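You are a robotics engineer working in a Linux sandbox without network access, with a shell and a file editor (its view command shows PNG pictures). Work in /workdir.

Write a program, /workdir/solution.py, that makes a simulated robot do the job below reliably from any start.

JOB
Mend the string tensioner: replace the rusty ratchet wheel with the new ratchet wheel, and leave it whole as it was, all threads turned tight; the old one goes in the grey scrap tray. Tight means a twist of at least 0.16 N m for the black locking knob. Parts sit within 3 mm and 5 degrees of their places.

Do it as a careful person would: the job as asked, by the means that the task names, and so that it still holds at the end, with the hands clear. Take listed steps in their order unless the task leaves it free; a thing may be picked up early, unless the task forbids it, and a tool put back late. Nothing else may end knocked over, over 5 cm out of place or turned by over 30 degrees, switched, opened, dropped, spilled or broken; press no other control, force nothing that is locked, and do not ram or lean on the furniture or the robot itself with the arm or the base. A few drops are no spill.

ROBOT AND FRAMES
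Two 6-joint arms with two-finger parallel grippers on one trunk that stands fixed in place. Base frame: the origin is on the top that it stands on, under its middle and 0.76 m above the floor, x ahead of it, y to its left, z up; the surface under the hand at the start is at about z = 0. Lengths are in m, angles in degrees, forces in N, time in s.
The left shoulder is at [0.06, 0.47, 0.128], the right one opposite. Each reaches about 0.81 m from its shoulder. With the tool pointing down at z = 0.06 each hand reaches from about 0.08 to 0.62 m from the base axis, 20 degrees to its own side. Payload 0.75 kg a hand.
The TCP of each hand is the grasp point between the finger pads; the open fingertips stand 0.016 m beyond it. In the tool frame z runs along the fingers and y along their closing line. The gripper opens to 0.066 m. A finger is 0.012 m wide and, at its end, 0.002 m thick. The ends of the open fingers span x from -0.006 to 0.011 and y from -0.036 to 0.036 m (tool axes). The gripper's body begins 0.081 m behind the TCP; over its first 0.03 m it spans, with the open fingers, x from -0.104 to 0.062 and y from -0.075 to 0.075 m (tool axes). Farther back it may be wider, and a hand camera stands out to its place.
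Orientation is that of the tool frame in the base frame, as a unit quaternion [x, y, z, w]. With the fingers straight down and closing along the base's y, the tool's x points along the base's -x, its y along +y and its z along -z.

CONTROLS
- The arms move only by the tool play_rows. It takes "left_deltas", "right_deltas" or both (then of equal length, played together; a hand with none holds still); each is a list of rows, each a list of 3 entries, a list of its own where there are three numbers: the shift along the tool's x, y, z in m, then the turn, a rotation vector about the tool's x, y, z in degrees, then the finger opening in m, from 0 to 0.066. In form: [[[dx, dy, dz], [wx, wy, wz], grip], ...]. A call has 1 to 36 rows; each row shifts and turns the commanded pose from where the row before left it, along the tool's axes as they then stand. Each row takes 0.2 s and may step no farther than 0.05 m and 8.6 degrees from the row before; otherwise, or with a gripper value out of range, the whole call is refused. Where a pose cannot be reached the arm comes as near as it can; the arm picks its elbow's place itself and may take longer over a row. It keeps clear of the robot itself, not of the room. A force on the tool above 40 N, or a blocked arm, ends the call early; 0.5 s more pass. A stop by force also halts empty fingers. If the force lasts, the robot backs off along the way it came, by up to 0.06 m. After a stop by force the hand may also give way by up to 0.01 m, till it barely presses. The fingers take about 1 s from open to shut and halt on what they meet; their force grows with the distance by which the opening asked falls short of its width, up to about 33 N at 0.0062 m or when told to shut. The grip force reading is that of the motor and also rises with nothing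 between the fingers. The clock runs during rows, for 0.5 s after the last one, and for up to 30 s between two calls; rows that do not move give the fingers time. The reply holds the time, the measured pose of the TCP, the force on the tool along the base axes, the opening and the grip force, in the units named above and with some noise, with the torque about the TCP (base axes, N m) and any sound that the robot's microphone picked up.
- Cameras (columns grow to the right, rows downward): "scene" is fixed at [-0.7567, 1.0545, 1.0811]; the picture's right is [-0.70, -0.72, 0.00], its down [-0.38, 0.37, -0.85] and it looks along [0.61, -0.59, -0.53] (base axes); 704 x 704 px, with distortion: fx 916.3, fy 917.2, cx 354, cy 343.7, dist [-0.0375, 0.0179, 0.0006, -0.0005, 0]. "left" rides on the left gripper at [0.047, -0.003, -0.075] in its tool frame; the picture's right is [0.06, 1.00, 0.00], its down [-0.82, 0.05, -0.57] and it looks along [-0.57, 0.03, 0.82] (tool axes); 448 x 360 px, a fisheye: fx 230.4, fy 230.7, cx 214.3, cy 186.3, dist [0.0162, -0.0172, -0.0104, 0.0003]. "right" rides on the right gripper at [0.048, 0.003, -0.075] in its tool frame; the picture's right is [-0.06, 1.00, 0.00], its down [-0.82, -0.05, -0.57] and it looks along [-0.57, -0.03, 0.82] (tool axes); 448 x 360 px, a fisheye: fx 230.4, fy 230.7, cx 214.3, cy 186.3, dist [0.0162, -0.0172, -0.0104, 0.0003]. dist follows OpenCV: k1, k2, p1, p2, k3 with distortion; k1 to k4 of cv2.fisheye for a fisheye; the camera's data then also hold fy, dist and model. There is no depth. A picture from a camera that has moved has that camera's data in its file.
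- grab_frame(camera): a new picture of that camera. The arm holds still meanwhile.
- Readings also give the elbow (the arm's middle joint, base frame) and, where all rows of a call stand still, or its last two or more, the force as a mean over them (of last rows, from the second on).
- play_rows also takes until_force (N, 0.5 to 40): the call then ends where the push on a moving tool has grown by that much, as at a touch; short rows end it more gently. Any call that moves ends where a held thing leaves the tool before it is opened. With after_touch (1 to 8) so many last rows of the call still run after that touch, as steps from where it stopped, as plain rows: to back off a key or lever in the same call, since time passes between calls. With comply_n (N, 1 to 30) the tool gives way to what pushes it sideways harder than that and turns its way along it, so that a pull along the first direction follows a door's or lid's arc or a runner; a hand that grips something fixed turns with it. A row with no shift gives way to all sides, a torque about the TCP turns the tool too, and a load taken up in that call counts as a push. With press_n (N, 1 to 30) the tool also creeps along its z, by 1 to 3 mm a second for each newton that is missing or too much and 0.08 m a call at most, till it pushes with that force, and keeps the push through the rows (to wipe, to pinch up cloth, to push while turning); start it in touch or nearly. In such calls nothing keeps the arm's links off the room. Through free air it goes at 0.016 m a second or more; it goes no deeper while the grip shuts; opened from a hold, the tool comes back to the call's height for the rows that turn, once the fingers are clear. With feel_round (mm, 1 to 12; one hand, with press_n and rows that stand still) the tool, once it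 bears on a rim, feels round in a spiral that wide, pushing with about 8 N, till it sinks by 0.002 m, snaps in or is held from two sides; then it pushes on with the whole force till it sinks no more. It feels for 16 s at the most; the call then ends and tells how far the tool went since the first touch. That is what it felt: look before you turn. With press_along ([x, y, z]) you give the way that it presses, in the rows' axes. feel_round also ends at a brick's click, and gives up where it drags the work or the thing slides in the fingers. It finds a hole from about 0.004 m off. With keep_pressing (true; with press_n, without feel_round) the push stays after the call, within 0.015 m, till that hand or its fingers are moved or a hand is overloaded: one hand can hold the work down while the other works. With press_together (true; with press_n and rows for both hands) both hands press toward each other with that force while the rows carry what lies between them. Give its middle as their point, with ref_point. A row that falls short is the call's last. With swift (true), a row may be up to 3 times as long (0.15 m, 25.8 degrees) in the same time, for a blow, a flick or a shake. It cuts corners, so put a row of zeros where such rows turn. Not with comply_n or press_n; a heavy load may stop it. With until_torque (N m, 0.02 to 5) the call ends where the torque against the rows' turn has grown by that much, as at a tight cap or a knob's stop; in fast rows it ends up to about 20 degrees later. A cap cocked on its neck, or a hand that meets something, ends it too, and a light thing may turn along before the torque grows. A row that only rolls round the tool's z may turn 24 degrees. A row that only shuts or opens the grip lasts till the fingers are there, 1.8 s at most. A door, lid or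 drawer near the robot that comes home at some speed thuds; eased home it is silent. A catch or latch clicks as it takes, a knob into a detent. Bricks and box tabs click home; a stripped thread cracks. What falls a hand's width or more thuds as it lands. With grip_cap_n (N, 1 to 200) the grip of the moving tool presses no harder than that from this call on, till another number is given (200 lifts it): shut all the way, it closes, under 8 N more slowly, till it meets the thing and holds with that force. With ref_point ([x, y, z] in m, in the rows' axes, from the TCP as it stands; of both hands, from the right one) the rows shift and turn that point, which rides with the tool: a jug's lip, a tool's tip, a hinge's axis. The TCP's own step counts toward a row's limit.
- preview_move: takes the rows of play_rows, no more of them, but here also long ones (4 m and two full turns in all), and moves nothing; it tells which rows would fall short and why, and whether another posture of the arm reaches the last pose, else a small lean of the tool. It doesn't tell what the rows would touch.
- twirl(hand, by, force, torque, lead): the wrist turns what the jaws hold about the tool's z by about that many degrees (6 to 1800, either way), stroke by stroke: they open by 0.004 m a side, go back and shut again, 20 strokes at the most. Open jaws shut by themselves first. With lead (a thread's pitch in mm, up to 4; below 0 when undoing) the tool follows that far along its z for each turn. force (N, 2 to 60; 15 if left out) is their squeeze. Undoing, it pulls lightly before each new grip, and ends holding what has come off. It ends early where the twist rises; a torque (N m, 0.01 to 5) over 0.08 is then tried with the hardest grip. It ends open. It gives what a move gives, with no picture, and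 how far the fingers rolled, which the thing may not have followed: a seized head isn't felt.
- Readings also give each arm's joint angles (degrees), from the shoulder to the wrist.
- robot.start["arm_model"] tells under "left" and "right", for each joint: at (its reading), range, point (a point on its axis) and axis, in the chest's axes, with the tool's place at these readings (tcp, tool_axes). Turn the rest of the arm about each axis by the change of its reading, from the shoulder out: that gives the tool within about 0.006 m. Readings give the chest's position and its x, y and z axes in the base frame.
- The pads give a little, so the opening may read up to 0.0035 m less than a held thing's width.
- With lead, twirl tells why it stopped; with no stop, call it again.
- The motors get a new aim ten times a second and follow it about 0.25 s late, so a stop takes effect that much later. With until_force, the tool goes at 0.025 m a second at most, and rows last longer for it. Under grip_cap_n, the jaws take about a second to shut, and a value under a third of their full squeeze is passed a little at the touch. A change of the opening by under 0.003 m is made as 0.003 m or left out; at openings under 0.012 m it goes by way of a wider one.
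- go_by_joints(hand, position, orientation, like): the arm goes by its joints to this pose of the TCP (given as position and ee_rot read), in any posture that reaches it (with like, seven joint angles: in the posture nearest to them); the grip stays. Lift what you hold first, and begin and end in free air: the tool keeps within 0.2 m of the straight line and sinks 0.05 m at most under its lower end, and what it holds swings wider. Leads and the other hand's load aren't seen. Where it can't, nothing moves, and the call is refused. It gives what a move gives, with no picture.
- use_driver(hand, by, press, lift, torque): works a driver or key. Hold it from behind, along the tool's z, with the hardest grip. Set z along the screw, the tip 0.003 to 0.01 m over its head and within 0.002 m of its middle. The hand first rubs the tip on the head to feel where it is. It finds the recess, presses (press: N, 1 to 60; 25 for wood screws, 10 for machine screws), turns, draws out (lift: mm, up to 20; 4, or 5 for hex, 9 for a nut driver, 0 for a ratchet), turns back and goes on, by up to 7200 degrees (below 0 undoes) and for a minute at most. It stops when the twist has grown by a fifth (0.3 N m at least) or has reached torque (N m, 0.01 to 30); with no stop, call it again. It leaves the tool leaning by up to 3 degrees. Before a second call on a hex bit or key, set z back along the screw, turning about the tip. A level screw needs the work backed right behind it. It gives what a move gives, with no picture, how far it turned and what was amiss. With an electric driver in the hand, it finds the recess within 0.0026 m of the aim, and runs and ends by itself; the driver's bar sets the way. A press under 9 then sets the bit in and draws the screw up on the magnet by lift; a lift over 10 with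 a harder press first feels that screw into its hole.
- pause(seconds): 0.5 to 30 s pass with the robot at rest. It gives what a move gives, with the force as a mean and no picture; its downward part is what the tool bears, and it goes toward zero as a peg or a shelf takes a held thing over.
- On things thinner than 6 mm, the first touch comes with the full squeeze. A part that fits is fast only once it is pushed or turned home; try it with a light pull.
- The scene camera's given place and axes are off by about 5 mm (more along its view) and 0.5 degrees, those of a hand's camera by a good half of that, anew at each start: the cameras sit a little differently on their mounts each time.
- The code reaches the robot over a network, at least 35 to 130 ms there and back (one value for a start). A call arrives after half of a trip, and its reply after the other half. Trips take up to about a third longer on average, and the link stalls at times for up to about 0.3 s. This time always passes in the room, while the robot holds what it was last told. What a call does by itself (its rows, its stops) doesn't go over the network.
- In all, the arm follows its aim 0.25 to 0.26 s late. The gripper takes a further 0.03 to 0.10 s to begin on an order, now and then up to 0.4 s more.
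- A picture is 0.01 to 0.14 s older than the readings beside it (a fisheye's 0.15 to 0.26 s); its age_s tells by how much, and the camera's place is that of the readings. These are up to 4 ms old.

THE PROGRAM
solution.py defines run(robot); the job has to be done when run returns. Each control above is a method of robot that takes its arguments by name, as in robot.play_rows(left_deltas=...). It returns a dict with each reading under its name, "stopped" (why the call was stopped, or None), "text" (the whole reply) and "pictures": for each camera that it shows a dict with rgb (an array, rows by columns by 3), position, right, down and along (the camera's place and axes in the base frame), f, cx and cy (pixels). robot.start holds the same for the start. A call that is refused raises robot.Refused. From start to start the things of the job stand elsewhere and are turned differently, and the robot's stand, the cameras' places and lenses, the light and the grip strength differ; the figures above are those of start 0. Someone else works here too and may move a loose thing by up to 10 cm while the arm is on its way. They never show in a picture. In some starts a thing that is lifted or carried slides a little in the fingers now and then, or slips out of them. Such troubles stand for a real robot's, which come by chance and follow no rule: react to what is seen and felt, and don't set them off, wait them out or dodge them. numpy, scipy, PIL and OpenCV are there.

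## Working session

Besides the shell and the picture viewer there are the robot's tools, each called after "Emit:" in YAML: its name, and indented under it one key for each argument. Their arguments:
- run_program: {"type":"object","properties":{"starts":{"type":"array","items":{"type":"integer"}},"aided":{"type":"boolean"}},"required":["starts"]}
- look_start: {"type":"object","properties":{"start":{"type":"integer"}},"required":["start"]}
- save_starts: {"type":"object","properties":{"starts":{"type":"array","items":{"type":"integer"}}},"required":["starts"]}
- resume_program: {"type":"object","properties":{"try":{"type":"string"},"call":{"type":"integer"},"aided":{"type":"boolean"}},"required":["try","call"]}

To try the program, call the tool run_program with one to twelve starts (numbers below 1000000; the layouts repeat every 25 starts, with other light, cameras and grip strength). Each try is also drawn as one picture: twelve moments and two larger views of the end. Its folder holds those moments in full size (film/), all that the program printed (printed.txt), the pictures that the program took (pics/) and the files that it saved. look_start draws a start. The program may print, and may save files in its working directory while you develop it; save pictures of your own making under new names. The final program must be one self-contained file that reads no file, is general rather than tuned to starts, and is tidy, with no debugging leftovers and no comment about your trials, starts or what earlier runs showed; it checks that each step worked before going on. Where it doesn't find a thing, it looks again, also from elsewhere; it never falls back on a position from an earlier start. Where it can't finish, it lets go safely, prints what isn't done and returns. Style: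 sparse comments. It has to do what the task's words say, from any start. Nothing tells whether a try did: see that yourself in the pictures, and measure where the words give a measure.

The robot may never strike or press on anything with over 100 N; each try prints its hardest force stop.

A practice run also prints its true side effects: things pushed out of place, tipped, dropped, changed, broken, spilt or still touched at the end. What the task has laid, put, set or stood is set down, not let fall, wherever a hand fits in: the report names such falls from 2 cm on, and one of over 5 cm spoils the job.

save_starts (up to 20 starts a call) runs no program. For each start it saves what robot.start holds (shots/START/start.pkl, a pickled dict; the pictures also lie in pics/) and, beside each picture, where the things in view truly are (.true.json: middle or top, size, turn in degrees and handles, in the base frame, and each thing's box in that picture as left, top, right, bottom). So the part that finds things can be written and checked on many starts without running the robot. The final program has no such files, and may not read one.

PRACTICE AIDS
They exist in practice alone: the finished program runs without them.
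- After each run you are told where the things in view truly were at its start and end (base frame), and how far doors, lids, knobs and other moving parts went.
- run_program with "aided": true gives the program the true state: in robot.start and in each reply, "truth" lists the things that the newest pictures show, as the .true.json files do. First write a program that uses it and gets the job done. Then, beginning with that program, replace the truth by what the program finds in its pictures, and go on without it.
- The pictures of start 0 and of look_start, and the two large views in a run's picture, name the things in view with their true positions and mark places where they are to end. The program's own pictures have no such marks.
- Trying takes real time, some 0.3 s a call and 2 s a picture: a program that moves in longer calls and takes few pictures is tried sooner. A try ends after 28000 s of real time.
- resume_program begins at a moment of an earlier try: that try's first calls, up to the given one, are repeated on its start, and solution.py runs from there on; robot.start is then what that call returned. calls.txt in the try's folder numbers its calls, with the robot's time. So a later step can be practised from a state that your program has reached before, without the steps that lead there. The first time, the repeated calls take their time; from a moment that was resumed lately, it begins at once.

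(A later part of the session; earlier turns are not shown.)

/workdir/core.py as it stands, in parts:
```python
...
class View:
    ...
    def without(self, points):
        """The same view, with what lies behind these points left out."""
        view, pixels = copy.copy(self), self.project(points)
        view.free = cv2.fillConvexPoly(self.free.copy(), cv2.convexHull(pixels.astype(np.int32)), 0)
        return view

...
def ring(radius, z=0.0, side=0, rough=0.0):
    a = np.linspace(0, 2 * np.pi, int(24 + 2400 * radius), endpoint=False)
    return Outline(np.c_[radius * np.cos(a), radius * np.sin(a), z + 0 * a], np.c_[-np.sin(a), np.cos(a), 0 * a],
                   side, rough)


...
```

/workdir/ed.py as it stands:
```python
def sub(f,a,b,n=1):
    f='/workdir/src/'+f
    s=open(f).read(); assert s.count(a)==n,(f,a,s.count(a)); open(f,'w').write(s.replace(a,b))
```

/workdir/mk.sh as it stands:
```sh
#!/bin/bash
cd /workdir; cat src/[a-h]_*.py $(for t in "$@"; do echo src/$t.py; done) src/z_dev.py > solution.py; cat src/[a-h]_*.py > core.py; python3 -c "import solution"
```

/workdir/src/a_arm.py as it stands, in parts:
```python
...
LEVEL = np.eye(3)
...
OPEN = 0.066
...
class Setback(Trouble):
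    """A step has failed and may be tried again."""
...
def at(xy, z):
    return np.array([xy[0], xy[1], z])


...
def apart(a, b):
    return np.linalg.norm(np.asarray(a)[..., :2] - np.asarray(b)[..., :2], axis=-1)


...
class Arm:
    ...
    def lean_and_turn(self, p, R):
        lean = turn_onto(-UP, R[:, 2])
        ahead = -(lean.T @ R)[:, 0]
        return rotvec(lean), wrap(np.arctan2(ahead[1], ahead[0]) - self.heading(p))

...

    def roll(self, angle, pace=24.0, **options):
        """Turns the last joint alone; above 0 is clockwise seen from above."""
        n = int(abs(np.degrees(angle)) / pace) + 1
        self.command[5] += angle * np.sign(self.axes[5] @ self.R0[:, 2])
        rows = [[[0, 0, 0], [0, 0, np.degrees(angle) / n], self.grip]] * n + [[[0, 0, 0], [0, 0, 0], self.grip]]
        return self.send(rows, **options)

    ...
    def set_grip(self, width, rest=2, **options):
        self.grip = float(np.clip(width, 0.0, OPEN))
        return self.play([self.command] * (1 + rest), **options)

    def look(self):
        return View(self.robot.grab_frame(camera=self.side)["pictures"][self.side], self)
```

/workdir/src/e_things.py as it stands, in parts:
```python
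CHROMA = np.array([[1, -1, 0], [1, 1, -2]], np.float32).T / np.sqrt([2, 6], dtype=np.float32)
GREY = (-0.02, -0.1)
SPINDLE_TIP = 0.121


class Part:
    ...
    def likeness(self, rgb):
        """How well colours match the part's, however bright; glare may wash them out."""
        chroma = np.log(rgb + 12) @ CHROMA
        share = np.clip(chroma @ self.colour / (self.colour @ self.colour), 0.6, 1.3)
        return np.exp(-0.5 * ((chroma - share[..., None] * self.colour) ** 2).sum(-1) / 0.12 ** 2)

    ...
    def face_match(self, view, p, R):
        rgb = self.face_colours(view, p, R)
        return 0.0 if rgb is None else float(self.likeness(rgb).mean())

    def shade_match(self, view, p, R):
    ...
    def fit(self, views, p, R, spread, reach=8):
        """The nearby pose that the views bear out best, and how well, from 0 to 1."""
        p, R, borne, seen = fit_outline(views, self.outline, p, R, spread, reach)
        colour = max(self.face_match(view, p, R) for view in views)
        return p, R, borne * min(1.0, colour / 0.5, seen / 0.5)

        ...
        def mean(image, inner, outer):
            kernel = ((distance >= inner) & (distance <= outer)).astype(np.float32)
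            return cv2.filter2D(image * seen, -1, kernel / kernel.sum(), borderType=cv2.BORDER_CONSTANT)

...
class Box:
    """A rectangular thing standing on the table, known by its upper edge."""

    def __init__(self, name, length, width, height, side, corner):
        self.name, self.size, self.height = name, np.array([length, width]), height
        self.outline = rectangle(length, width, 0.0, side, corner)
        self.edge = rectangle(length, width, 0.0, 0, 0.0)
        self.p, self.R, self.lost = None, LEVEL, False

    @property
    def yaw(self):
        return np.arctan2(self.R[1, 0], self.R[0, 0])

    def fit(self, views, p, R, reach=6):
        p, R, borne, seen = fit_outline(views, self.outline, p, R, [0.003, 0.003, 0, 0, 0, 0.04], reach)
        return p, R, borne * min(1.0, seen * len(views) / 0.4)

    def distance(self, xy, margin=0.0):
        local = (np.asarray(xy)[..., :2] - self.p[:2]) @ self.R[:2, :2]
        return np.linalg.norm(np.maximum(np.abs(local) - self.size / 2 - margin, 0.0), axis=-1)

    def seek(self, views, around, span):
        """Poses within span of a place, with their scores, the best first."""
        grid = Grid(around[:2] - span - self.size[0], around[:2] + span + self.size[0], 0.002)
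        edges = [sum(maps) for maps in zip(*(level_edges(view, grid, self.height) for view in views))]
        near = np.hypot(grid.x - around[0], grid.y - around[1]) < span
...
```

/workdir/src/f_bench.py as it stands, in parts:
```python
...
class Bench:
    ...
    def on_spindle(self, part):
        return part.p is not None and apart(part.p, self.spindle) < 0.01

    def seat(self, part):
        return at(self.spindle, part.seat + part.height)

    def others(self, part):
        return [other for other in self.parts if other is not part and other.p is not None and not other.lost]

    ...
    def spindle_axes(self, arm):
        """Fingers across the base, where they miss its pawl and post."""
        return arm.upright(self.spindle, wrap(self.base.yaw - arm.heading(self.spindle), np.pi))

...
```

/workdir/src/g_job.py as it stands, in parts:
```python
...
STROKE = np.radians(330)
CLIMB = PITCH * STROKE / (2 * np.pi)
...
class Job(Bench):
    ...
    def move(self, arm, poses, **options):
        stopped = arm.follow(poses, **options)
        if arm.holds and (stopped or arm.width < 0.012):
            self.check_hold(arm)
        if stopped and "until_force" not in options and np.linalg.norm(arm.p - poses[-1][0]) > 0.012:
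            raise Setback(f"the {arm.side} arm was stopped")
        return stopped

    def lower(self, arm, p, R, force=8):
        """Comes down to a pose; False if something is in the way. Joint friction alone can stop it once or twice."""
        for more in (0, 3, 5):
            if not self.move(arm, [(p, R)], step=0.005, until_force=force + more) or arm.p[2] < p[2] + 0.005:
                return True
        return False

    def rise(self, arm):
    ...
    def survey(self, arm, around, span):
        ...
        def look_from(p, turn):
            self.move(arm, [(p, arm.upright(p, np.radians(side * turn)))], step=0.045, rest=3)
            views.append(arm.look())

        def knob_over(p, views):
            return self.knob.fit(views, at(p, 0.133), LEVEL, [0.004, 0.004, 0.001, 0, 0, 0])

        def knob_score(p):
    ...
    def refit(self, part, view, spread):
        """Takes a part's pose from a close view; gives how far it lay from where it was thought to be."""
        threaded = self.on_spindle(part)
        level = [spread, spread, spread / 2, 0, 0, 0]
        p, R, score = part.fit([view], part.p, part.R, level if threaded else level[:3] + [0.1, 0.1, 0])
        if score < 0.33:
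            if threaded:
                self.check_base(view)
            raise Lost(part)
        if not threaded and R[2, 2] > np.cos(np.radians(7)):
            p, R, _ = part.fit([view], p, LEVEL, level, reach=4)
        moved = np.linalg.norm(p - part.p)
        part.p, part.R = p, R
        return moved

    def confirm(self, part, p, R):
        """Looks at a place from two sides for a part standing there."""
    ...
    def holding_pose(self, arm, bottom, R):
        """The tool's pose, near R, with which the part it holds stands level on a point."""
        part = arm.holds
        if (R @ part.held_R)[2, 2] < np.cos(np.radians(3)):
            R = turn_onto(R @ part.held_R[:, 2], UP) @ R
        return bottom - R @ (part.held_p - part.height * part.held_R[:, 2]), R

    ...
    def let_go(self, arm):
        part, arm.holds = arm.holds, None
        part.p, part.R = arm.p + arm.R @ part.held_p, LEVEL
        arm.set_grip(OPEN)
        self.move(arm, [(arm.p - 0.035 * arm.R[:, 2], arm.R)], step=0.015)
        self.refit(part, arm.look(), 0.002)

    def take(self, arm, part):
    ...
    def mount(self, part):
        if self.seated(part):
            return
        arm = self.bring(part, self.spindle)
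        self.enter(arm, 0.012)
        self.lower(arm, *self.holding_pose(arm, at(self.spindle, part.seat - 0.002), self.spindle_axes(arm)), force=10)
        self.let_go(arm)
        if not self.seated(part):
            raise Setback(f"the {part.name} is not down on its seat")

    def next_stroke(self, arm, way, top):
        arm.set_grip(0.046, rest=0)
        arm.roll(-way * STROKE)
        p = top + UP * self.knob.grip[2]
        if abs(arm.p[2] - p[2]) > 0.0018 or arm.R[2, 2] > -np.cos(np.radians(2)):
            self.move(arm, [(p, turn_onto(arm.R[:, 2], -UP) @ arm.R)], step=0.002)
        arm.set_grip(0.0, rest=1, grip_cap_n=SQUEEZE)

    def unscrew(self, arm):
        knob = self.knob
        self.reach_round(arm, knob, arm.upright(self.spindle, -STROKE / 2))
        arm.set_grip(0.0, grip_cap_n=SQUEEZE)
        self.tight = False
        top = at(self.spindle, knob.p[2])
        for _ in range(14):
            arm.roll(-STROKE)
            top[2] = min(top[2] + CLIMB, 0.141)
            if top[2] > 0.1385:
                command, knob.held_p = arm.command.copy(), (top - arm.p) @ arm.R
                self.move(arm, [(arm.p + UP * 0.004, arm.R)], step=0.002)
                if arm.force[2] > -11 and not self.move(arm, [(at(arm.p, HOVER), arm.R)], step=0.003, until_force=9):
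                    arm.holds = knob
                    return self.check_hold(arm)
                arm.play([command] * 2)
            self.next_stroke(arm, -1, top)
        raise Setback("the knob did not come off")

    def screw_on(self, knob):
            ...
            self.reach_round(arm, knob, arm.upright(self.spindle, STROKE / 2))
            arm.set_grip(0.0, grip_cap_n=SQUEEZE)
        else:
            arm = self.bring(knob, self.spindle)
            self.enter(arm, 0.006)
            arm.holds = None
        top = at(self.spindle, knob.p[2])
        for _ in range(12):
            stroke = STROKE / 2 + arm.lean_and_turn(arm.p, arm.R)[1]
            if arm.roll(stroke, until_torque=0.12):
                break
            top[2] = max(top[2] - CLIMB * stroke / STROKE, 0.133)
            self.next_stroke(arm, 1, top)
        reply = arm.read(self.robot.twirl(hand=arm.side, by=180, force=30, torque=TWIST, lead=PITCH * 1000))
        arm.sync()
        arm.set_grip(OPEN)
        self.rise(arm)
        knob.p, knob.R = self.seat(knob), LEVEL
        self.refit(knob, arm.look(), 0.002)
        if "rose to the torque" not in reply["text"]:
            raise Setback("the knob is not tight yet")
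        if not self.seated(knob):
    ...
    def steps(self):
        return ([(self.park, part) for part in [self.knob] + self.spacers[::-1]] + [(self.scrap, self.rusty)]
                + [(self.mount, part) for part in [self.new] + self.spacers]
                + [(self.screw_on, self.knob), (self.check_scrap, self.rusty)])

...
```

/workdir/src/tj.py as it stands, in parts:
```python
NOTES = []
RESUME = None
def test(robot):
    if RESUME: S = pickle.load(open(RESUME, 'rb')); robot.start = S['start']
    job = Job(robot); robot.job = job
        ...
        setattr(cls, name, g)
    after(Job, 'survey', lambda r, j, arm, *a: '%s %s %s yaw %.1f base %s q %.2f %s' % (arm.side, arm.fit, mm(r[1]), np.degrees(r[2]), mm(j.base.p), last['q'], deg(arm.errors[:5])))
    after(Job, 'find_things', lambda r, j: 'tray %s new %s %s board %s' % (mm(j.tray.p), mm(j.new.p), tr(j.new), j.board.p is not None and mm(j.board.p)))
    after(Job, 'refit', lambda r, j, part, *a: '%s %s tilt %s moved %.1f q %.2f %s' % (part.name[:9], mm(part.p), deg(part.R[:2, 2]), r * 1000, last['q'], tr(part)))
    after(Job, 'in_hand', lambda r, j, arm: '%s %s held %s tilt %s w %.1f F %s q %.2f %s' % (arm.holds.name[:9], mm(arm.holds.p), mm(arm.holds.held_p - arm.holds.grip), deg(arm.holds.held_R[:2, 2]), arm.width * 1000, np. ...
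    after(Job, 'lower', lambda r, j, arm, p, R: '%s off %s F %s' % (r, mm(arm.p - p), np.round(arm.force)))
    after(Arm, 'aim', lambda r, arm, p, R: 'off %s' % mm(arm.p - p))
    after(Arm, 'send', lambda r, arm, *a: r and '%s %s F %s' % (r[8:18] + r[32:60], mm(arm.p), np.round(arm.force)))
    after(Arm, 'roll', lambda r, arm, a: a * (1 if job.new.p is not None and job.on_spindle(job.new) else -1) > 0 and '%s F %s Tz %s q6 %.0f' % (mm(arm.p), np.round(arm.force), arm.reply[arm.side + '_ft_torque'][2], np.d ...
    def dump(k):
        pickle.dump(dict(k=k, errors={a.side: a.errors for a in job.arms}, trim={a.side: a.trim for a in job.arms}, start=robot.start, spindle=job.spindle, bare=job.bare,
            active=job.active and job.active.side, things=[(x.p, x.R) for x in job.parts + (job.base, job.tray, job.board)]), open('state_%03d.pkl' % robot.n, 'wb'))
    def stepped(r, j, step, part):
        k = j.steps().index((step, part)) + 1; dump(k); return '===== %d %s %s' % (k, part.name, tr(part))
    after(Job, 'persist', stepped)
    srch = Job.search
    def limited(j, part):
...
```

```bash
cd /workdir && python3 - <<'E'
from ed import sub
sub('a_arm.py','''    def roll(self, angle, pace=24.0, **options):
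        """Turns the last joint alone; above 0 is clockwise seen from above."""
        n = int(abs(np.degrees(angle)) / pace) + 1
''','''    @property
    def turn(self):
        return self.lean_and_turn(self.p, self.R)[1]

    def roll(self, turn, **options):
        """Brings the hand to a turn, anticlockwise as seen from above, by its last joint alone."""
        angle = self.turn - turn
        n = int(abs(np.degrees(angle)) / 23.9) + 1
''')
sub('e_things.py','''        return 0.0 if rgb is None else float(self.likeness(rgb).mean())
''','''        return 0.0 if rgb is None else float(np.maximum(self.likeness(rgb), 0.5 * (rgb.max(1) > GLARE)).mean())
''')
sub('e_things.py','GREY = (-0.02, -0.1)\n','GREY = (-0.02, -0.1)\nGLARE = 245\n')
sub('f_bench.py','''    def others(self, part):''','''    def past_spindle(self, view, part):
        """A view without the length of the spindle that stands above a part."""
        top = part.seat + part.height + 0.008
        if top > SPINDLE_TIP:
            return view
        return view.without(at(self.spindle, 0.0) + np.vstack([ring(0.0058, z).points for z in (top, SPINDLE_TIP)]))

    def others(self, part):''')
sub('g_job.py','''        """Comes down to a pose; False if something is in the way. Joint friction alone can stop it once or twice."""
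        for more in (0, 3, 5):
            if not self.move(arm, [(p, R)], step=0.005, until_force=force + more) or arm.p[2] < p[2] + 0.005:
                return True
        return False
''','''        """Comes down to a pose; False if something is in the way. Joint friction, too, stops it now and then."""
        stalls = 0
        for more in [0, 3, 5] + [7] * 9:
            z = arm.p[2]
            if not self.move(arm, [(p, R)], step=0.005, until_force=force + more) or arm.p[2] < p[2] + 0.005:
                return True
            stalls = stalls + 1 if arm.p[2] > z - 0.003 else 0
            if stalls == 2:
                break
        return False
''')
sub('g_job.py','''        p, R, score = part.fit([view], part.p, part.R, level if threaded else level[:3] + [0.1, 0.1, 0])
''','''        if threaded:
            p, R, score = part.fit([self.past_spindle(view, part)], part.p, part.R, level)
        else:
            p, R, score = part.fit([view], part.p, part.R, level[:3] + [0.1, 0.1, 0])
''')
sub('g_job.py','''            views.append(arm.look())
        tilt = 0.12 * (apart(p, self.spindle) > 0.01)
''','''            views.append(arm.look())
        tilt = 0.12 * (apart(p, self.spindle) > 0.01)
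        if not tilt:
            views = [self.past_spindle(view, part) for view in views]
''')
sub('g_job.py','''        part.p, part.R = arm.p + arm.R @ part.held_p, LEVEL
        arm.set_grip(OPEN)
''','''        part.p, part.R = arm.p + arm.R @ part.held_p, LEVEL
        if self.on_spindle(part):
            part.p = self.seat(part)
        arm.set_grip(OPEN)
''')
sub('g_job.py','''        self.lower(arm, *self.holding_pose(arm, at(self.spindle, part.seat - 0.002), self.spindle_axes(arm)), force=10)
        self.let_go(arm)
''','''        p, R = self.holding_pose(arm, at(self.spindle, part.seat - 0.002), self.spindle_axes(arm))
        if not self.lower(arm, p, R, force=10) and arm.p[2] > p[2] + 0.015:
            raise Setback(f"the {part.name} jams on the spindle")
        self.let_go(arm)
''')
sub('g_job.py','''    def next_stroke(self, arm, way, top):
        arm.set_grip(0.046, rest=0)
        arm.roll(-way * STROKE)
''','''    def regrip(self, arm, turn, top):
        arm.set_grip(0.046, rest=0)
        arm.roll(turn)
''')
sub('g_job.py','''            arm.roll(-STROKE)
''','''            arm.roll(STROKE / 2)
''')
sub('g_job.py','self.next_stroke(arm, -1, top)','self.regrip(arm, -STROKE / 2, top)')
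sub('g_job.py','''            stroke = STROKE / 2 + arm.lean_and_turn(arm.p, arm.R)[1]
            if arm.roll(stroke, until_torque=0.12):
                break
            top[2] = max(top[2] - CLIMB * stroke / STROKE, 0.133)
            self.next_stroke(arm, 1, top)
''','''            turn = arm.turn
            snug = arm.roll(-STROKE / 2, until_torque=0.12)
            top[2] = max(top[2] - CLIMB * (turn - arm.turn) / STROKE, 0.133)
            self.regrip(arm, 0.0 if snug else STROKE / 2, top)
            if snug:
                break
''')
sub('g_job.py','by=180, force=30','by=120, force=30')
sub('tj.py',"a * (1 if job.new.p is not None and job.on_spindle(job.new) else -1) > 0","a * (-1 if job.new.p is not None and job.on_spindle(job.new) else 1) > 0")
sub('tj.py','''        k = j.steps().index((step, part)) + 1; dump(k); return''','''        k = j.steps().index((step, part)) + 1; dump(k)
        if k == 6 and NULL: j.confirm(copy.copy(j.new), j.seat(j.new), LEVEL)
        return''')
sub('tj.py','RESUME = None\n','RESUME = None\nNULL = True\n')
E
./mk.sh tj; grep -n "def regrip" -A9 src/g_job.py
```

```text
466:    def regrip(self, arm, turn, top):
467-        arm.set_grip(0.046, rest=0)
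468-        arm.roll(turn)
469-        p = top + UP * self.knob.grip[2]
470-        if abs(arm.p[2] - p[2]) > 0.0018 or arm.R[2, 2] > -np.cos(np.radians(2)):
471-            self.move(arm, [(p, turn_onto(arm.R[:, 2], -UP) @ arm.R)], step=0.002)
472-        arm.set_grip(0.0, rest=1, grip_cap_n=SQUEEZE)
473-
474-    def unscrew(self, arm):
475-        knob = self.knob
```

```bash
cd /workdir && python3 - <<'E'
from ed import sub
sub('g_job.py','if stalls == 2:','if stalls > 1 and more > 3:')
E
./mk.sh tj
```

```text
(no output)
```

Emit:
run_program:
  starts: [18,23,25,27,28,29,55,33,34,40,47,46]
  aided: true

```text
start 18: the program ran to its end; ended at 1920 s after 1326 calls; force stops 0; side effects: winder upper is still touched; picture: runs/023_start18/film.png
truly, at the start (base frame, m): tensioner base middle [0.219, -0.142, 0.061], turned -87.0 degrees; new ratchet wheel middle [0.286, 0.18, 0.015], turned 177.0 degrees; brass drum half middle [0.219, -0.142, 0.052], turned -87.0 degrees; blue drum half middle [0.219, -0.142, 0.066], turned -87.0 degrees; white nylon collar middle [0.219, -0.142, 0.081], turned -87.0 degrees; red hand wheel middle [0.219, -0.142, 0.098], turned -87.0 degrees; black locking knob middle [0.219, -0.142, 0.12], turned -87.0 degrees; rusty ratchet wheel middle [0.219, -0.142, 0.038], turned -87.0 degrees; winder scrap top [0.348, -0.333, 0.004], turned -83.0 degrees; grey scrap tray middle [0.348, -0.333, 0.016], turned -83.0 degrees; stringing awl middle [0.396, 0.617, 0.006], turned 70.0 degrees; string hook middle [0.403, 0.553, 0.006], turned 96.0 degrees; tensioner leaflet middle [0.538, -0.195, 0.133], turned -88.0 degrees; spare part board middle [0.252, 0.226, 0.01], turned -104.0 degrees
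truly, at the end (base frame, m): tensioner base middle [0.216, -0.146, 0.061], turned -85.0 degrees; new ratchet wheel middle [0.217, -0.146, 0.038], turned 148.0 degrees; brass drum half middle [0.217, -0.146, 0.052], turned -73.0 degrees; blue drum half middle [0.221, -0.145, 0.144], turned -72.0 degrees; white nylon collar middle [0.148, -0.322, 0.008], turned -67.0 degrees; red hand wheel middle [0.099, -0.275, 0.009], turned -115.0 degrees; black locking knob middle [0.076, -0.197, 0.013], turned -82.0 degrees; rusty ratchet wheel middle [0.347, -0.333, 0.012], turned -168.0 degrees; spare part board middle [0.252, 0.226, 0.01], turned -104.0 degrees; grey scrap tray middle [0.348, -0.333, 0.016], turned -83.0 degrees; tensioner leaflet middle [0.538, -0.195, 0.133], turned -88.0 degrees; string hook middle [0.403, 0.553, 0.006], turned 96.0 degrees; stringing awl middle [0.396, 0.617, 0.006], turned 70.0 degrees
Trying again: the brass drum half is not where it should be.
Trying again: the brass drum half did not go onto the spindle.
Trying again: the brass drum half did not go onto the spindle.
Trying again: the blue drum half is held askew.
Trying again: the blue drum half is held askew.
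Trying again: the blue drum half is held askew.
Trying again: the blue drum half did not go onto the spindle.
Trying again: the blue drum half did not go onto the spindle.
Trying again: the blue drum half did not go onto the spindle.
Trying again: the blue drum half did not go onto the spindle.
<run_path>.Trouble: the blue drum half did not go onto the spindle ['run', 'test', 'run', 'persist']

start 23: the program ran to its end; ended at 715 s after 409 calls; force stops 0; side effects: none; picture: runs/023_start23/film.png
truly, at the start (base frame, m): tensioner base middle [0.244, -0.08, 0.061], turned -165.0 degrees; new ratchet wheel middle [0.292, 0.233, 0.015], turned 13.0 degrees; brass drum half middle [0.244, -0.08, 0.052], turned -165.0 degrees; blue drum half middle [0.244, -0.08, 0.066], turned -165.0 degrees; white nylon collar middle [0.244, -0.08, 0.081], turned -165.0 degrees; red hand wheel middle [0.244, -0.08, 0.098], turned -165.0 degrees; black locking knob middle [0.244, -0.08, 0.12], turned -165.0 degrees; rusty ratchet wheel middle [0.244, -0.08, 0.038], turned -165.0 degrees; winder scrap top [0.312, -0.276, 0.004], turned -75.0 degrees; grey scrap tray middle [0.312, -0.276, 0.016], turned -75.0 degrees; string hook middle [0.403, 0.603, 0.006], turned 96.0 degrees; stringing awl middle [0.396, 0.667, 0.006], turned 70.0 degrees; tensioner leaflet middle [0.542, -0.125, 0.133], turned -88.0 degrees; spare part board middle [0.256, 0.262, 0.01], turned -83.0 degrees
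truly, at the end (base frame, m): tensioner base middle [0.244, -0.081, 0.061], turned -165.0 degrees; new ratchet wheel middle [0.245, -0.081, 0.038], turned -63.0 degrees; brass drum half middle [0.245, -0.081, 0.052], turned -163.0 degrees; blue drum half middle [0.244, -0.081, 0.066], turned -163.0 degrees; white nylon collar middle [0.244, -0.081, 0.081], turned -165.0 degrees; red hand wheel middle [0.245, -0.081, 0.098], turned -164.0 degrees; black locking knob middle [0.244, -0.081, 0.12], turned 126.0 degrees; rusty ratchet wheel middle [0.313, -0.274, 0.012], turned -164.0 degrees; winder scrap top [0.312, -0.276, 0.004], turned -75.0 degrees; spare part board middle [0.256, 0.262, 0.01], turned -83.0 degrees; grey scrap tray middle [0.312, -0.276, 0.016], turned -75.0 degrees; string hook middle [0.403, 0.603, 0.006], turned 96.0 degrees; stringing awl middle [0.396, 0.667, 0.006], turned 70.0 degrees; tensioner leaflet middle [0.542, -0.125, 0.133], turned -88.0 degrees
done

start 25: the program ran to its end; ended at 695 s after 395 calls; force stops 0; side effects: none; picture: runs/023_start25/film.png
truly, at the start (base frame, m): tensioner base middle [0.29, -0.054, 0.061], turned -76.0 degrees; new ratchet wheel middle [0.217, 0.25, 0.016], turned 8.0 degrees; brass drum half middle [0.29, -0.054, 0.052], turned -76.0 degrees; blue drum half middle [0.29, -0.054, 0.066], turned -76.0 degrees; white nylon collar middle [0.29, -0.054, 0.081], turned -76.0 degrees; red hand wheel middle [0.29, -0.054, 0.098], turned -76.0 degrees; black locking knob middle [0.29, -0.054, 0.12], turned -76.0 degrees; rusty ratchet wheel middle [0.29, -0.054, 0.038], turned -76.0 degrees; winder scrap top [0.295, -0.33, 0.004], turned -114.0 degrees; string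 hook middle [0.403, 0.603, 0.006], turned 96.0 degrees; grey scrap tray middle [0.295, -0.33, 0.016], turned -114.0 degrees; stringing awl middle [0.396, 0.667, 0.006], turned 70.0 degrees; purple racket string middle [0.64, 0.457, 0.001]; tensioner leaflet middle [0.536, -0.091, 0.133], turned -85.0 degrees; spare part board middle [0.244, 0.222, 0.01], turned -98.0 degrees; torn-off packet strip middle [0.615, 0.664, 0.0], its own corners [[0.664, 0.639, 0.0], [0.669, 0.658, 0.0], [0.565, 0.688, 0.0], [0.56, 0.67, 0.0]], 100% lying open
truly, at the end (base frame, m): tensioner base middle [0.29, -0.054, 0.061], turned -76.0 degrees; new ratchet wheel middle [0.29, -0.054, 0.038], turned 27.0 degrees; brass drum half middle [0.29, -0.054, 0.052], turned -78.0 degrees; blue drum half middle [0.29, -0.054, 0.066], turned -84.0 degrees; white nylon collar middle [0.29, -0.055, 0.081], turned -75.0 degrees; red hand wheel middle [0.29, -0.055, 0.098], turned -77.0 degrees; black locking knob middle [0.29, -0.054, 0.12], turned -79.0 degrees; rusty ratchet wheel middle [0.296, -0.328, 0.012], turned 156.0 degrees; winder scrap top [0.295, -0.33, 0.004], turned -114.0 degrees; grey scrap tray middle [0.295, -0.33, 0.016], turned -114.0 degrees; spare part board middle [0.244, 0.222, 0.01], turned -98.0 degrees; string hook middle [0.403, 0.603, 0.006], turned 96.0 degrees; stringing awl middle [0.396, 0.667, 0.006], turned 70.0 degrees; tensioner leaflet middle [0.536, -0.091, 0.133], turned -85.0 degrees
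done

start 27: the program ran to its end; ended at 769 s after 428 calls; force stops 0; side effects: none; picture: runs/023_start27/film.png
truly, at the start (base frame, m): tensioner base middle [0.2, -0.021, 0.061], turned -57.0 degrees; new ratchet wheel middle [0.198, 0.234, 0.015], turned 53.0 degrees; brass drum half middle [0.2, -0.021, 0.052], turned -57.0 degrees; blue drum half middle [0.2, -0.021, 0.066], turned -57.0 degrees; white nylon collar middle [0.2, -0.021, 0.081], turned -57.0 degrees; red hand wheel middle [0.2, -0.021, 0.098], turned -57.0 degrees; black locking knob middle [0.2, -0.021, 0.12], turned -57.0 degrees; rusty ratchet wheel middle [0.2, -0.021, 0.038], turned -57.0 degrees; winder scrap top [0.235, -0.272, 0.004], turned -56.0 degrees; grey scrap tray middle [0.235, -0.272, 0.016], turned -56.0 degrees; string hook middle [0.303, 0.603, 0.006], turned 96.0 degrees; stringing awl middle [0.296, 0.667, 0.006], turned 70.0 degrees; tensioner leaflet middle [0.441, -0.108, 0.133], turned -90.0 degrees; purple racket string middle [0.54, 0.457, 0.001]; spare part board middle [0.141, 0.226, 0.01], turned -113.0 degrees; clipper lever middle [0.408, 0.772, 0.013], turned to -0.0 degrees (shut 0.0, open 16.0)
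truly, at the end (base frame, m): tensioner base middle [0.199, -0.021, 0.061], turned -57.0 degrees; new ratchet wheel middle [0.199, -0.021, 0.038], turned -12.0 degrees; brass drum half middle [0.2, -0.021, 0.052], turned -57.0 degrees; blue drum half middle [0.2, -0.022, 0.066], turned -58.0 degrees; white nylon collar middle [0.2, -0.021, 0.081], turned -57.0 degrees; red hand wheel middle [0.199, -0.022, 0.098], turned -58.0 degrees; black locking knob middle [0.199, -0.021, 0.12], turned -24.0 degrees; rusty ratchet wheel middle [0.236, -0.269, 0.012], turned -146.0 degrees; winder scrap top [0.235, -0.272, 0.004], turned -56.0 degrees; grey scrap tray middle [0.235, -0.272, 0.016], turned -56.0 degrees; spare part board middle [0.141, 0.226, 0.01], turned -113.0 degrees; string hook middle [0.303, 0.603, 0.006], turned 96.0 degrees; stringing awl middle [0.296, 0.667, 0.006], turned 70.0 degrees; tensioner leaflet middle [0.441, -0.108, 0.133], turned -90.0 degrees; purple racket string middle [0.54, 0.457, 0.001]
truly, parts that move: clipper lever turns from 0 (shut) to 16 (open) degrees: -0 at the start, -0 to -0 on the way, -0 at the end
Trying again: the new ratchet wheel is not where it should be.
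done

start 28: the program ran to its end; ended at 722 s after 387 calls; force stops 0; side effects: none; picture: runs/023_start28/film.png
truly, at the start (base frame, m): tensioner base middle [0.178, 0.022, 0.061], turned -106.0 degrees; new ratchet wheel middle [0.16, 0.214, 0.016], turned -70.0 degrees; brass drum half middle [0.178, 0.022, 0.052], turned -106.0 degrees; blue drum half middle [0.178, 0.022, 0.066], turned -106.0 degrees; white nylon collar middle [0.178, 0.022, 0.081], turned -106.0 degrees; red hand wheel middle [0.178, 0.022, 0.098], turned -106.0 degrees; black locking knob middle [0.178, 0.022, 0.12], turned -106.0 degrees; rusty ratchet wheel middle [0.178, 0.022, 0.038], turned -106.0 degrees; winder scrap top [0.264, -0.348, 0.004], turned -110.0 degrees; spare part board middle [0.191, 0.208, 0.01], turned -94.0 degrees; tensioner leaflet middle [0.491, -0.186, 0.133], turned -99.0 degrees; grey scrap tray middle [0.264, -0.348, 0.016], turned -110.0 degrees
truly, at the end (base frame, m): tensioner base middle [0.179, 0.022, 0.061], turned -107.0 degrees; new ratchet wheel middle [0.179, 0.022, 0.038], turned -155.0 degrees; brass drum half middle [0.179, 0.022, 0.052], turned -113.0 degrees; blue drum half middle [0.179, 0.022, 0.066], turned -98.0 degrees; white nylon collar middle [0.179, 0.022, 0.081], turned -106.0 degrees; red hand wheel middle [0.179, 0.022, 0.098], turned -106.0 degrees; black locking knob middle [0.179, 0.022, 0.12], turned 173.0 degrees; rusty ratchet wheel middle [0.266, -0.347, 0.012], turned 159.0 degrees; winder scrap top [0.264, -0.348, 0.004], turned -110.0 degrees; grey scrap tray middle [0.264, -0.348, 0.016], turned -110.0 degrees; spare part board middle [0.191, 0.208, 0.01], turned -94.0 degrees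; string hook middle [0.353, 0.603, 0.006], turned 96.0 degrees; tensioner leaflet middle [0.491, -0.186, 0.133], turned -99.0 degrees; stringing awl middle [0.346, 0.667, 0.006], turned 70.0 degrees; purple racket string middle [0.59, 0.457, 0.001]
done

start 29: the program ran to its end; ended at 713 s after 382 calls; force stops 0; side effects: none; picture: runs/023_start29/film.png
truly, at the start (base frame, m): tensioner base middle [0.229, 0.041, 0.061], turned -119.0 degrees; new ratchet wheel middle [0.297, 0.283, 0.015], turned 126.0 degrees; brass drum half middle [0.229, 0.041, 0.052], turned -119.0 degrees; blue drum half middle [0.229, 0.041, 0.066], turned -119.0 degrees; red hand wheel middle [0.229, 0.041, 0.098], turned -119.0 degrees; black locking knob middle [0.229, 0.041, 0.12], turned -119.0 degrees; rusty ratchet wheel middle [0.229, 0.041, 0.038], turned -119.0 degrees; winder scrap top [0.343, -0.312, 0.004], turned -93.0 degrees; grey scrap tray middle [0.343, -0.312, 0.016], turned -93.0 degrees; tensioner leaflet middle [0.544, -0.074, 0.133], turned -93.0 degrees; spare part board middle [0.255, 0.25, 0.01], turned -99.0 degrees
truly, at the end (base frame, m): tensioner base middle [0.228, 0.041, 0.061], turned -120.0 degrees; new ratchet wheel middle [0.228, 0.041, 0.038], turned 106.0 degrees; brass drum half middle [0.229, 0.041, 0.052], turned -142.0 degrees; blue drum half middle [0.229, 0.041, 0.066], turned -120.0 degrees; white nylon collar middle [0.228, 0.041, 0.081], turned -128.0 degrees; red hand wheel middle [0.229, 0.041, 0.098], turned -119.0 degrees; black locking knob middle [0.228, 0.041, 0.12], turned -174.0 degrees; rusty ratchet wheel middle [0.343, -0.31, 0.012], turned 177.0 degrees; winder scrap top [0.343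, -0.312, 0.004], turned -93.0 degrees; spare part board middle [0.255, 0.251, 0.01], turned -99.0 degrees; grey scrap tray middle [0.343, -0.312, 0.016], turned -93.0 degrees; string hook middle [0.403, 0.603, 0.006], turned 96.0 degrees; stringing awl middle [0.396, 0.667, 0.006], turned 70.0 degrees
done

start 55: the program ran to its end; ended at 754 s after 441 calls; force stops 0; side effects: none; picture: runs/023_start55/film.png
truly, at the start (base frame, m): tensioner base middle [0.207, -0.035, 0.061], turned -145.0 degrees; new ratchet wheel middle [0.206, 0.23, 0.015], turned -122.0 degrees; brass drum half middle [0.207, -0.035, 0.052], turned -145.0 degrees; blue drum half middle [0.207, -0.035, 0.066], turned -145.0 degrees; white nylon collar middle [0.207, -0.035, 0.081], turned -145.0 degrees; red hand wheel middle [0.207, -0.035, 0.098], turned -145.0 degrees; black locking knob middle [0.207, -0.035, 0.12], turned -145.0 degrees; rusty ratchet wheel middle [0.207, -0.035, 0.038], turned -145.0 degrees; winder scrap top [0.311, -0.327, 0.004], turned -86.0 degrees; grey scrap tray middle [0.311, -0.327, 0.016], turned -86.0 degrees; string hook middle [0.403, 0.603, 0.006], turned 96.0 degrees; stringing awl middle [0.396, 0.667, 0.006], turned 70.0 degrees; purple racket string middle [0.64, 0.457, 0.001]; spare part board middle [0.261, 0.233, 0.01], turned -112.0 degrees; clipper lever middle [0.508, 0.772, 0.013], turned to -0.0 degrees (shut 0.0, open 16.0); tensioner leaflet middle [0.525, -0.027, 0.133], turned -95.0 degrees
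truly, at the end (base frame, m): tensioner base middle [0.206, -0.034, 0.061], turned -148.0 degrees; new ratchet wheel middle [0.206, -0.034, 0.038], turned 122.0 degrees; brass drum half middle [0.206, -0.033, 0.052], turned -147.0 degrees; blue drum half middle [0.206, -0.033, 0.066], turned -148.0 degrees; white nylon collar middle [0.206, -0.033, 0.081], turned -155.0 degrees; red hand wheel middle [0.206, -0.033, 0.098], turned -155.0 degrees; black locking knob middle [0.206, -0.034, 0.12], turned 159.0 degrees; rusty ratchet wheel middle [0.312, -0.323, 0.012], turned -175.0 degrees; winder scrap top [0.311, -0.327, 0.004], turned -86.0 degrees; grey scrap tray middle [0.311, -0.327, 0.016], turned -86.0 degrees; spare part board middle [0.261, 0.233, 0.01], turned -112.0 degrees; string hook middle [0.403, 0.603, 0.006], turned 96.0 degrees; stringing awl middle [0.396, 0.667, 0.006], turned 70.0 degrees
truly, parts that move: clipper lever turns from 0 (shut) to 16 (open) degrees: -0 at the start, -0 to -0 on the way, -0 at the end
done

start 33: the program ran to its end; ended at 712 s after 396 calls; force stops 0; side effects: none; picture: runs/023_start33/film.png
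truly, at the start (base frame, m): tensioner base middle [0.198, -0.083, 0.061], turned -38.0 degrees; new ratchet wheel middle [0.17, 0.236, 0.014], turned 33.0 degrees; brass drum half middle [0.198, -0.083, 0.052], turned -38.0 degrees; blue drum half middle [0.198, -0.083, 0.066], turned -38.0 degrees; white nylon collar middle [0.198, -0.083, 0.081], turned -38.0 degrees; red hand wheel middle [0.198, -0.083, 0.098], turned -38.0 degrees; black locking knob middle [0.198, -0.083, 0.12], turned -38.0 degrees; rusty ratchet wheel middle [0.198, -0.083, 0.038], turned -38.0 degrees; winder scrap top [0.196, -0.324, 0.004], turned -107.0 degrees; string hook middle [0.303, 0.553, 0.006], turned 96.0 degrees; stringing awl middle [0.296, 0.617, 0.006], turned 70.0 degrees; purple racket string middle [0.54, 0.407, 0.001]; torn-off packet strip middle [0.514, 0.614, 0.0], its own corners [[0.563, 0.59, 0.0], [0.569, 0.608, 0.0], [0.465, 0.638, 0.0], [0.46, 0.62, 0.0]], 100% lying open; grey scrap tray middle [0.196, -0.324, 0.016], turned -107.0 degrees; clipper lever middle [0.408, 0.722, 0.013], turned to -0.0 degrees (shut 0.0, open 16.0); nail clipper middle [0.409, 0.72, 0.005], turned 107.0 degrees
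truly, at the end (base frame, m): tensioner base middle [0.198, -0.084, 0.061], turned -38.0 degrees; new ratchet wheel middle [0.198, -0.084, 0.038], turned 94.0 degrees; brass drum half middle [0.198, -0.084, 0.052], turned 22.0 degrees; blue drum half middle [0.198, -0.083, 0.066], turned -37.0 degrees; white nylon collar middle [0.198, -0.083, 0.081], turned -37.0 degrees; red hand wheel middle [0.198, -0.084, 0.098], turned -38.0 degrees; black locking knob middle [0.198, -0.084, 0.12], turned 9.0 degrees; rusty ratchet wheel middle [0.195, -0.322, 0.012], turned 163.0 degrees; winder scrap top [0.196, -0.324, 0.004], turned -107.0 degrees; grey scrap tray middle [0.196, -0.324, 0.016], turned -107.0 degrees; spare part board middle [0.169, 0.184, 0.01], turned -97.0 degrees; tensioner leaflet middle [0.44, -0.123, 0.133], turned -91.0 degrees; purple racket string middle [0.54, 0.407, 0.001]
truly, parts that move: clipper lever turns from 0 (shut) to 16 (open) degrees: -0 at the start, -0 to -0 on the way, -0 at the end
done

start 34: the program ran to its end; ended at 802 s after 462 calls; force stops 0; side effects: none; picture: runs/023_start34/film.png
truly, at the start (base frame, m): tensioner base middle [0.23, -0.052, 0.061], turned -63.0 degrees; new ratchet wheel middle [0.218, 0.247, 0.015], turned 39.0 degrees; brass drum half middle [0.23, -0.052, 0.052], turned -63.0 degrees; blue drum half middle [0.23, -0.052, 0.066], turned -63.0 degrees; white nylon collar middle [0.23, -0.052, 0.081], turned -63.0 degrees; red hand wheel middle [0.23, -0.052, 0.098], turned -63.0 degrees; black locking knob middle [0.23, -0.052, 0.12], turned -63.0 degrees; rusty ratchet wheel middle [0.23, -0.052, 0.038], turned -63.0 degrees; winder scrap top [0.315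, -0.302, 0.004], turned -78.0 degrees; grey scrap tray middle [0.315, -0.302, 0.016], turned -78.0 degrees; string hook middle [0.403, 0.603, 0.006], turned 96.0 degrees; stringing awl middle [0.396, 0.667, 0.006], turned 70.0 degrees; tensioner leaflet middle [0.535, -0.148, 0.133], turned -84.0 degrees; spare part board middle [0.256, 0.265, 0.01], turned -67.0 degrees
truly, at the end (base frame, m): tensioner base middle [0.23, -0.053, 0.061], turned -63.0 degrees; new ratchet wheel middle [0.23, -0.053, 0.038], turned -9.0 degrees; brass drum half middle [0.23, -0.052, 0.052], turned -69.0 degrees; blue drum half middle [0.23, -0.052, 0.066], turned -62.0 degrees; white nylon collar middle [0.23, -0.052, 0.081], turned -64.0 degrees; red hand wheel middle [0.23, -0.052, 0.098], turned -64.0 degrees; black locking knob middle [0.23, -0.053, 0.12], turned -31.0 degrees; rusty ratchet wheel middle [0.314, -0.301, 0.012], turned -168.0 degrees; winder scrap top [0.315, -0.302, 0.004], turned -78.0 degrees; spare part board middle [0.256, 0.265, 0.01], turned -67.0 degrees; grey scrap tray middle [0.315, -0.302, 0.016], turned -78.0 degrees; tensioner leaflet middle [0.535, -0.148, 0.133], turned -84.0 degrees
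Trying again: the new ratchet wheel is not where it should be.
done

start 40: the program ran to its end; ended at 694 s after 378 calls; force stops 0; side effects: none; picture: runs/023_start40/film.png
truly, at the start (base frame, m): tensioner base middle [0.183, 0.042, 0.061], turned -101.0 degrees; new ratchet wheel middle [0.143, 0.269, 0.013], turned 62.0 degrees; brass drum half middle [0.183, 0.042, 0.052], turned -101.0 degrees; blue drum half middle [0.183, 0.042, 0.066], turned -101.0 degrees; white nylon collar middle [0.183, 0.042, 0.081], turned -101.0 degrees; red hand wheel middle [0.183, 0.042, 0.098], turned -101.0 degrees; black locking knob middle [0.183, 0.042, 0.12], turned -101.0 degrees; rusty ratchet wheel middle [0.183, 0.042, 0.038], turned -101.0 degrees; winder scrap top [0.157, -0.296, 0.004], turned -109.0 degrees; tensioner leaflet middle [0.389, -0.145, 0.133], turned -88.0 degrees; grey scrap tray middle [0.157, -0.296, 0.016], turned -109.0 degrees; spare part board middle [0.105, 0.224, 0.01], turned -107.0 degrees
truly, at the end (base frame, m): tensioner base middle [0.183, 0.043, 0.061], turned -101.0 degrees; new ratchet wheel middle [0.182, 0.043, 0.038], turned 63.0 degrees; brass drum half middle [0.183, 0.043, 0.052], turned -101.0 degrees; blue drum half middle [0.182, 0.042, 0.066], turned -94.0 degrees; white nylon collar middle [0.183, 0.043, 0.081], turned -100.0 degrees; red hand wheel middle [0.183, 0.043, 0.098], turned -118.0 degrees; black locking knob middle [0.183, 0.043, 0.12], turned -142.0 degrees; rusty ratchet wheel middle [0.156, -0.294, 0.012], turned 162.0 degrees; winder scrap top [0.157, -0.296, 0.004], turned -109.0 degrees; grey scrap tray middle [0.157, -0.296, 0.016], turned -109.0 degrees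; spare part board middle [0.105, 0.224, 0.01], turned -107.0 degrees; tensioner leaflet middle [0.389, -0.145, 0.133], turned -88.0 degrees; green-grip racket middle [0.551, 0.344, 0.011], turned 86.0 degrees
done

start 47: the program ran to its end; ended at 883 s after 489 calls; force stops 0; side effects: none; picture: runs/023_start47/film.png
truly, at the start (base frame, m): tensioner base middle [0.148, -0.068, 0.061], turned -79.0 degrees; new ratchet wheel middle [0.199, 0.281, 0.016], turned -96.0 degrees; brass drum half middle [0.148, -0.068, 0.052], turned -79.0 degrees; blue drum half middle [0.148, -0.068, 0.066], turned -79.0 degrees; white nylon collar middle [0.148, -0.068, 0.081], turned -79.0 degrees; red hand wheel middle [0.148, -0.068, 0.098], turned -79.0 degrees; black locking knob middle [0.148, -0.068, 0.12], turned -79.0 degrees; rusty ratchet wheel middle [0.148, -0.068, 0.038], turned -79.0 degrees; winder scrap top [0.215, -0.284, 0.004], turned -71.0 degrees; grey scrap tray middle [0.215, -0.284, 0.016], turned -71.0 degrees; purple racket string middle [0.54, 0.457, 0.001]; string hook middle [0.303, 0.603, 0.006], turned 96.0 degrees; stringing awl middle [0.296, 0.667, 0.006], turned 70.0 degrees; tensioner leaflet middle [0.422, -0.142, 0.133], turned -86.0 degrees; torn-off packet strip middle [0.515, 0.664, 0.0], its own corners [[0.564, 0.639, 0.0], [0.569, 0.658, 0.0], [0.465, 0.688, 0.0], [0.46, 0.67, 0.0]], 100% lying open; green-grip racket middle [0.599, 0.344, 0.011], turned 86.0 degrees
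truly, at the end (base frame, m): tensioner base middle [0.146, -0.069, 0.061], turned -78.0 degrees; new ratchet wheel middle [0.146, -0.069, 0.038], turned -16.0 degrees; brass drum half middle [0.146, -0.069, 0.052], turned -78.0 degrees; blue drum half middle [0.146, -0.068, 0.066], turned -130.0 degrees; white nylon collar middle [0.146, -0.069, 0.081], turned -88.0 degrees; red hand wheel middle [0.146, -0.069, 0.098], turned -50.0 degrees; black locking knob middle [0.146, -0.069, 0.12], turned -86.0 degrees; rusty ratchet wheel middle [0.215, -0.283, 0.012], turned -161.0 degrees; winder scrap top [0.215, -0.284, 0.004], turned -71.0 degrees; grey scrap tray middle [0.215, -0.284, 0.016], turned -71.0 degrees; spare part board middle [0.157, 0.276, 0.01], turned -71.0 degrees; string hook middle [0.303, 0.603, 0.006], turned 96.0 degrees; stringing awl middle [0.296, 0.667, 0.006], turned 70.0 degrees; tensioner leaflet middle [0.436, -0.142, 0.133], turned -83.0 degrees; purple racket string middle [0.54, 0.457, 0.001]
done

start 46: the program ran to its end; ended at 729 s after 418 calls; force stops 0; side effects: none; picture: runs/023_start46/film.png
truly, at the start (base frame, m): tensioner base middle [0.197, -0.03, 0.061], turned -113.0 degrees; new ratchet wheel middle [0.208, 0.231, 0.015], turned -77.0 degrees; brass drum half middle [0.197, -0.03, 0.052], turned -113.0 degrees; blue drum half middle [0.197, -0.03, 0.066], turned -113.0 degrees; white nylon collar middle [0.197, -0.03, 0.081], turned -113.0 degrees; red hand wheel middle [0.197, -0.03, 0.098], turned -113.0 degrees; black locking knob middle [0.197, -0.03, 0.12], turned -113.0 degrees; rusty ratchet wheel middle [0.197, -0.03, 0.038], turned -113.0 degrees; winder scrap top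 [0.298, -0.289, 0.004], turned -68.0 degrees; grey scrap tray middle [0.298, -0.289, 0.016], turned -68.0 degrees; string hook middle [0.403, 0.603, 0.006], turned 96.0 degrees; stringing awl middle [0.396, 0.667, 0.006], turned 70.0 degrees; spare part board middle [0.231, 0.272, 0.01], turned -93.0 degrees
truly, at the end (base frame, m): tensioner base middle [0.197, -0.031, 0.061], turned -113.0 degrees; new ratchet wheel middle [0.196, -0.031, 0.038], turned -106.0 degrees; brass drum half middle [0.197, -0.031, 0.052], turned -128.0 degrees; blue drum half middle [0.197, -0.031, 0.066], turned -114.0 degrees; white nylon collar middle [0.197, -0.03, 0.081], turned -114.0 degrees; red hand wheel middle [0.197, -0.03, 0.098], turned -112.0 degrees; black locking knob middle [0.197, -0.031, 0.12], turned -148.0 degrees; rusty ratchet wheel middle [0.298, -0.288, 0.012], turned -158.0 degrees; winder scrap top [0.298, -0.289, 0.004], turned -68.0 degrees; spare part board middle [0.23, 0.272, 0.01], turned -93.0 degrees; grey scrap tray middle [0.298, -0.289, 0.016], turned -68.0 degrees; string hook middle [0.403, 0.603, 0.006], turned 96.0 degrees
Trying again: the brass drum half is not where it should be.
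done
```

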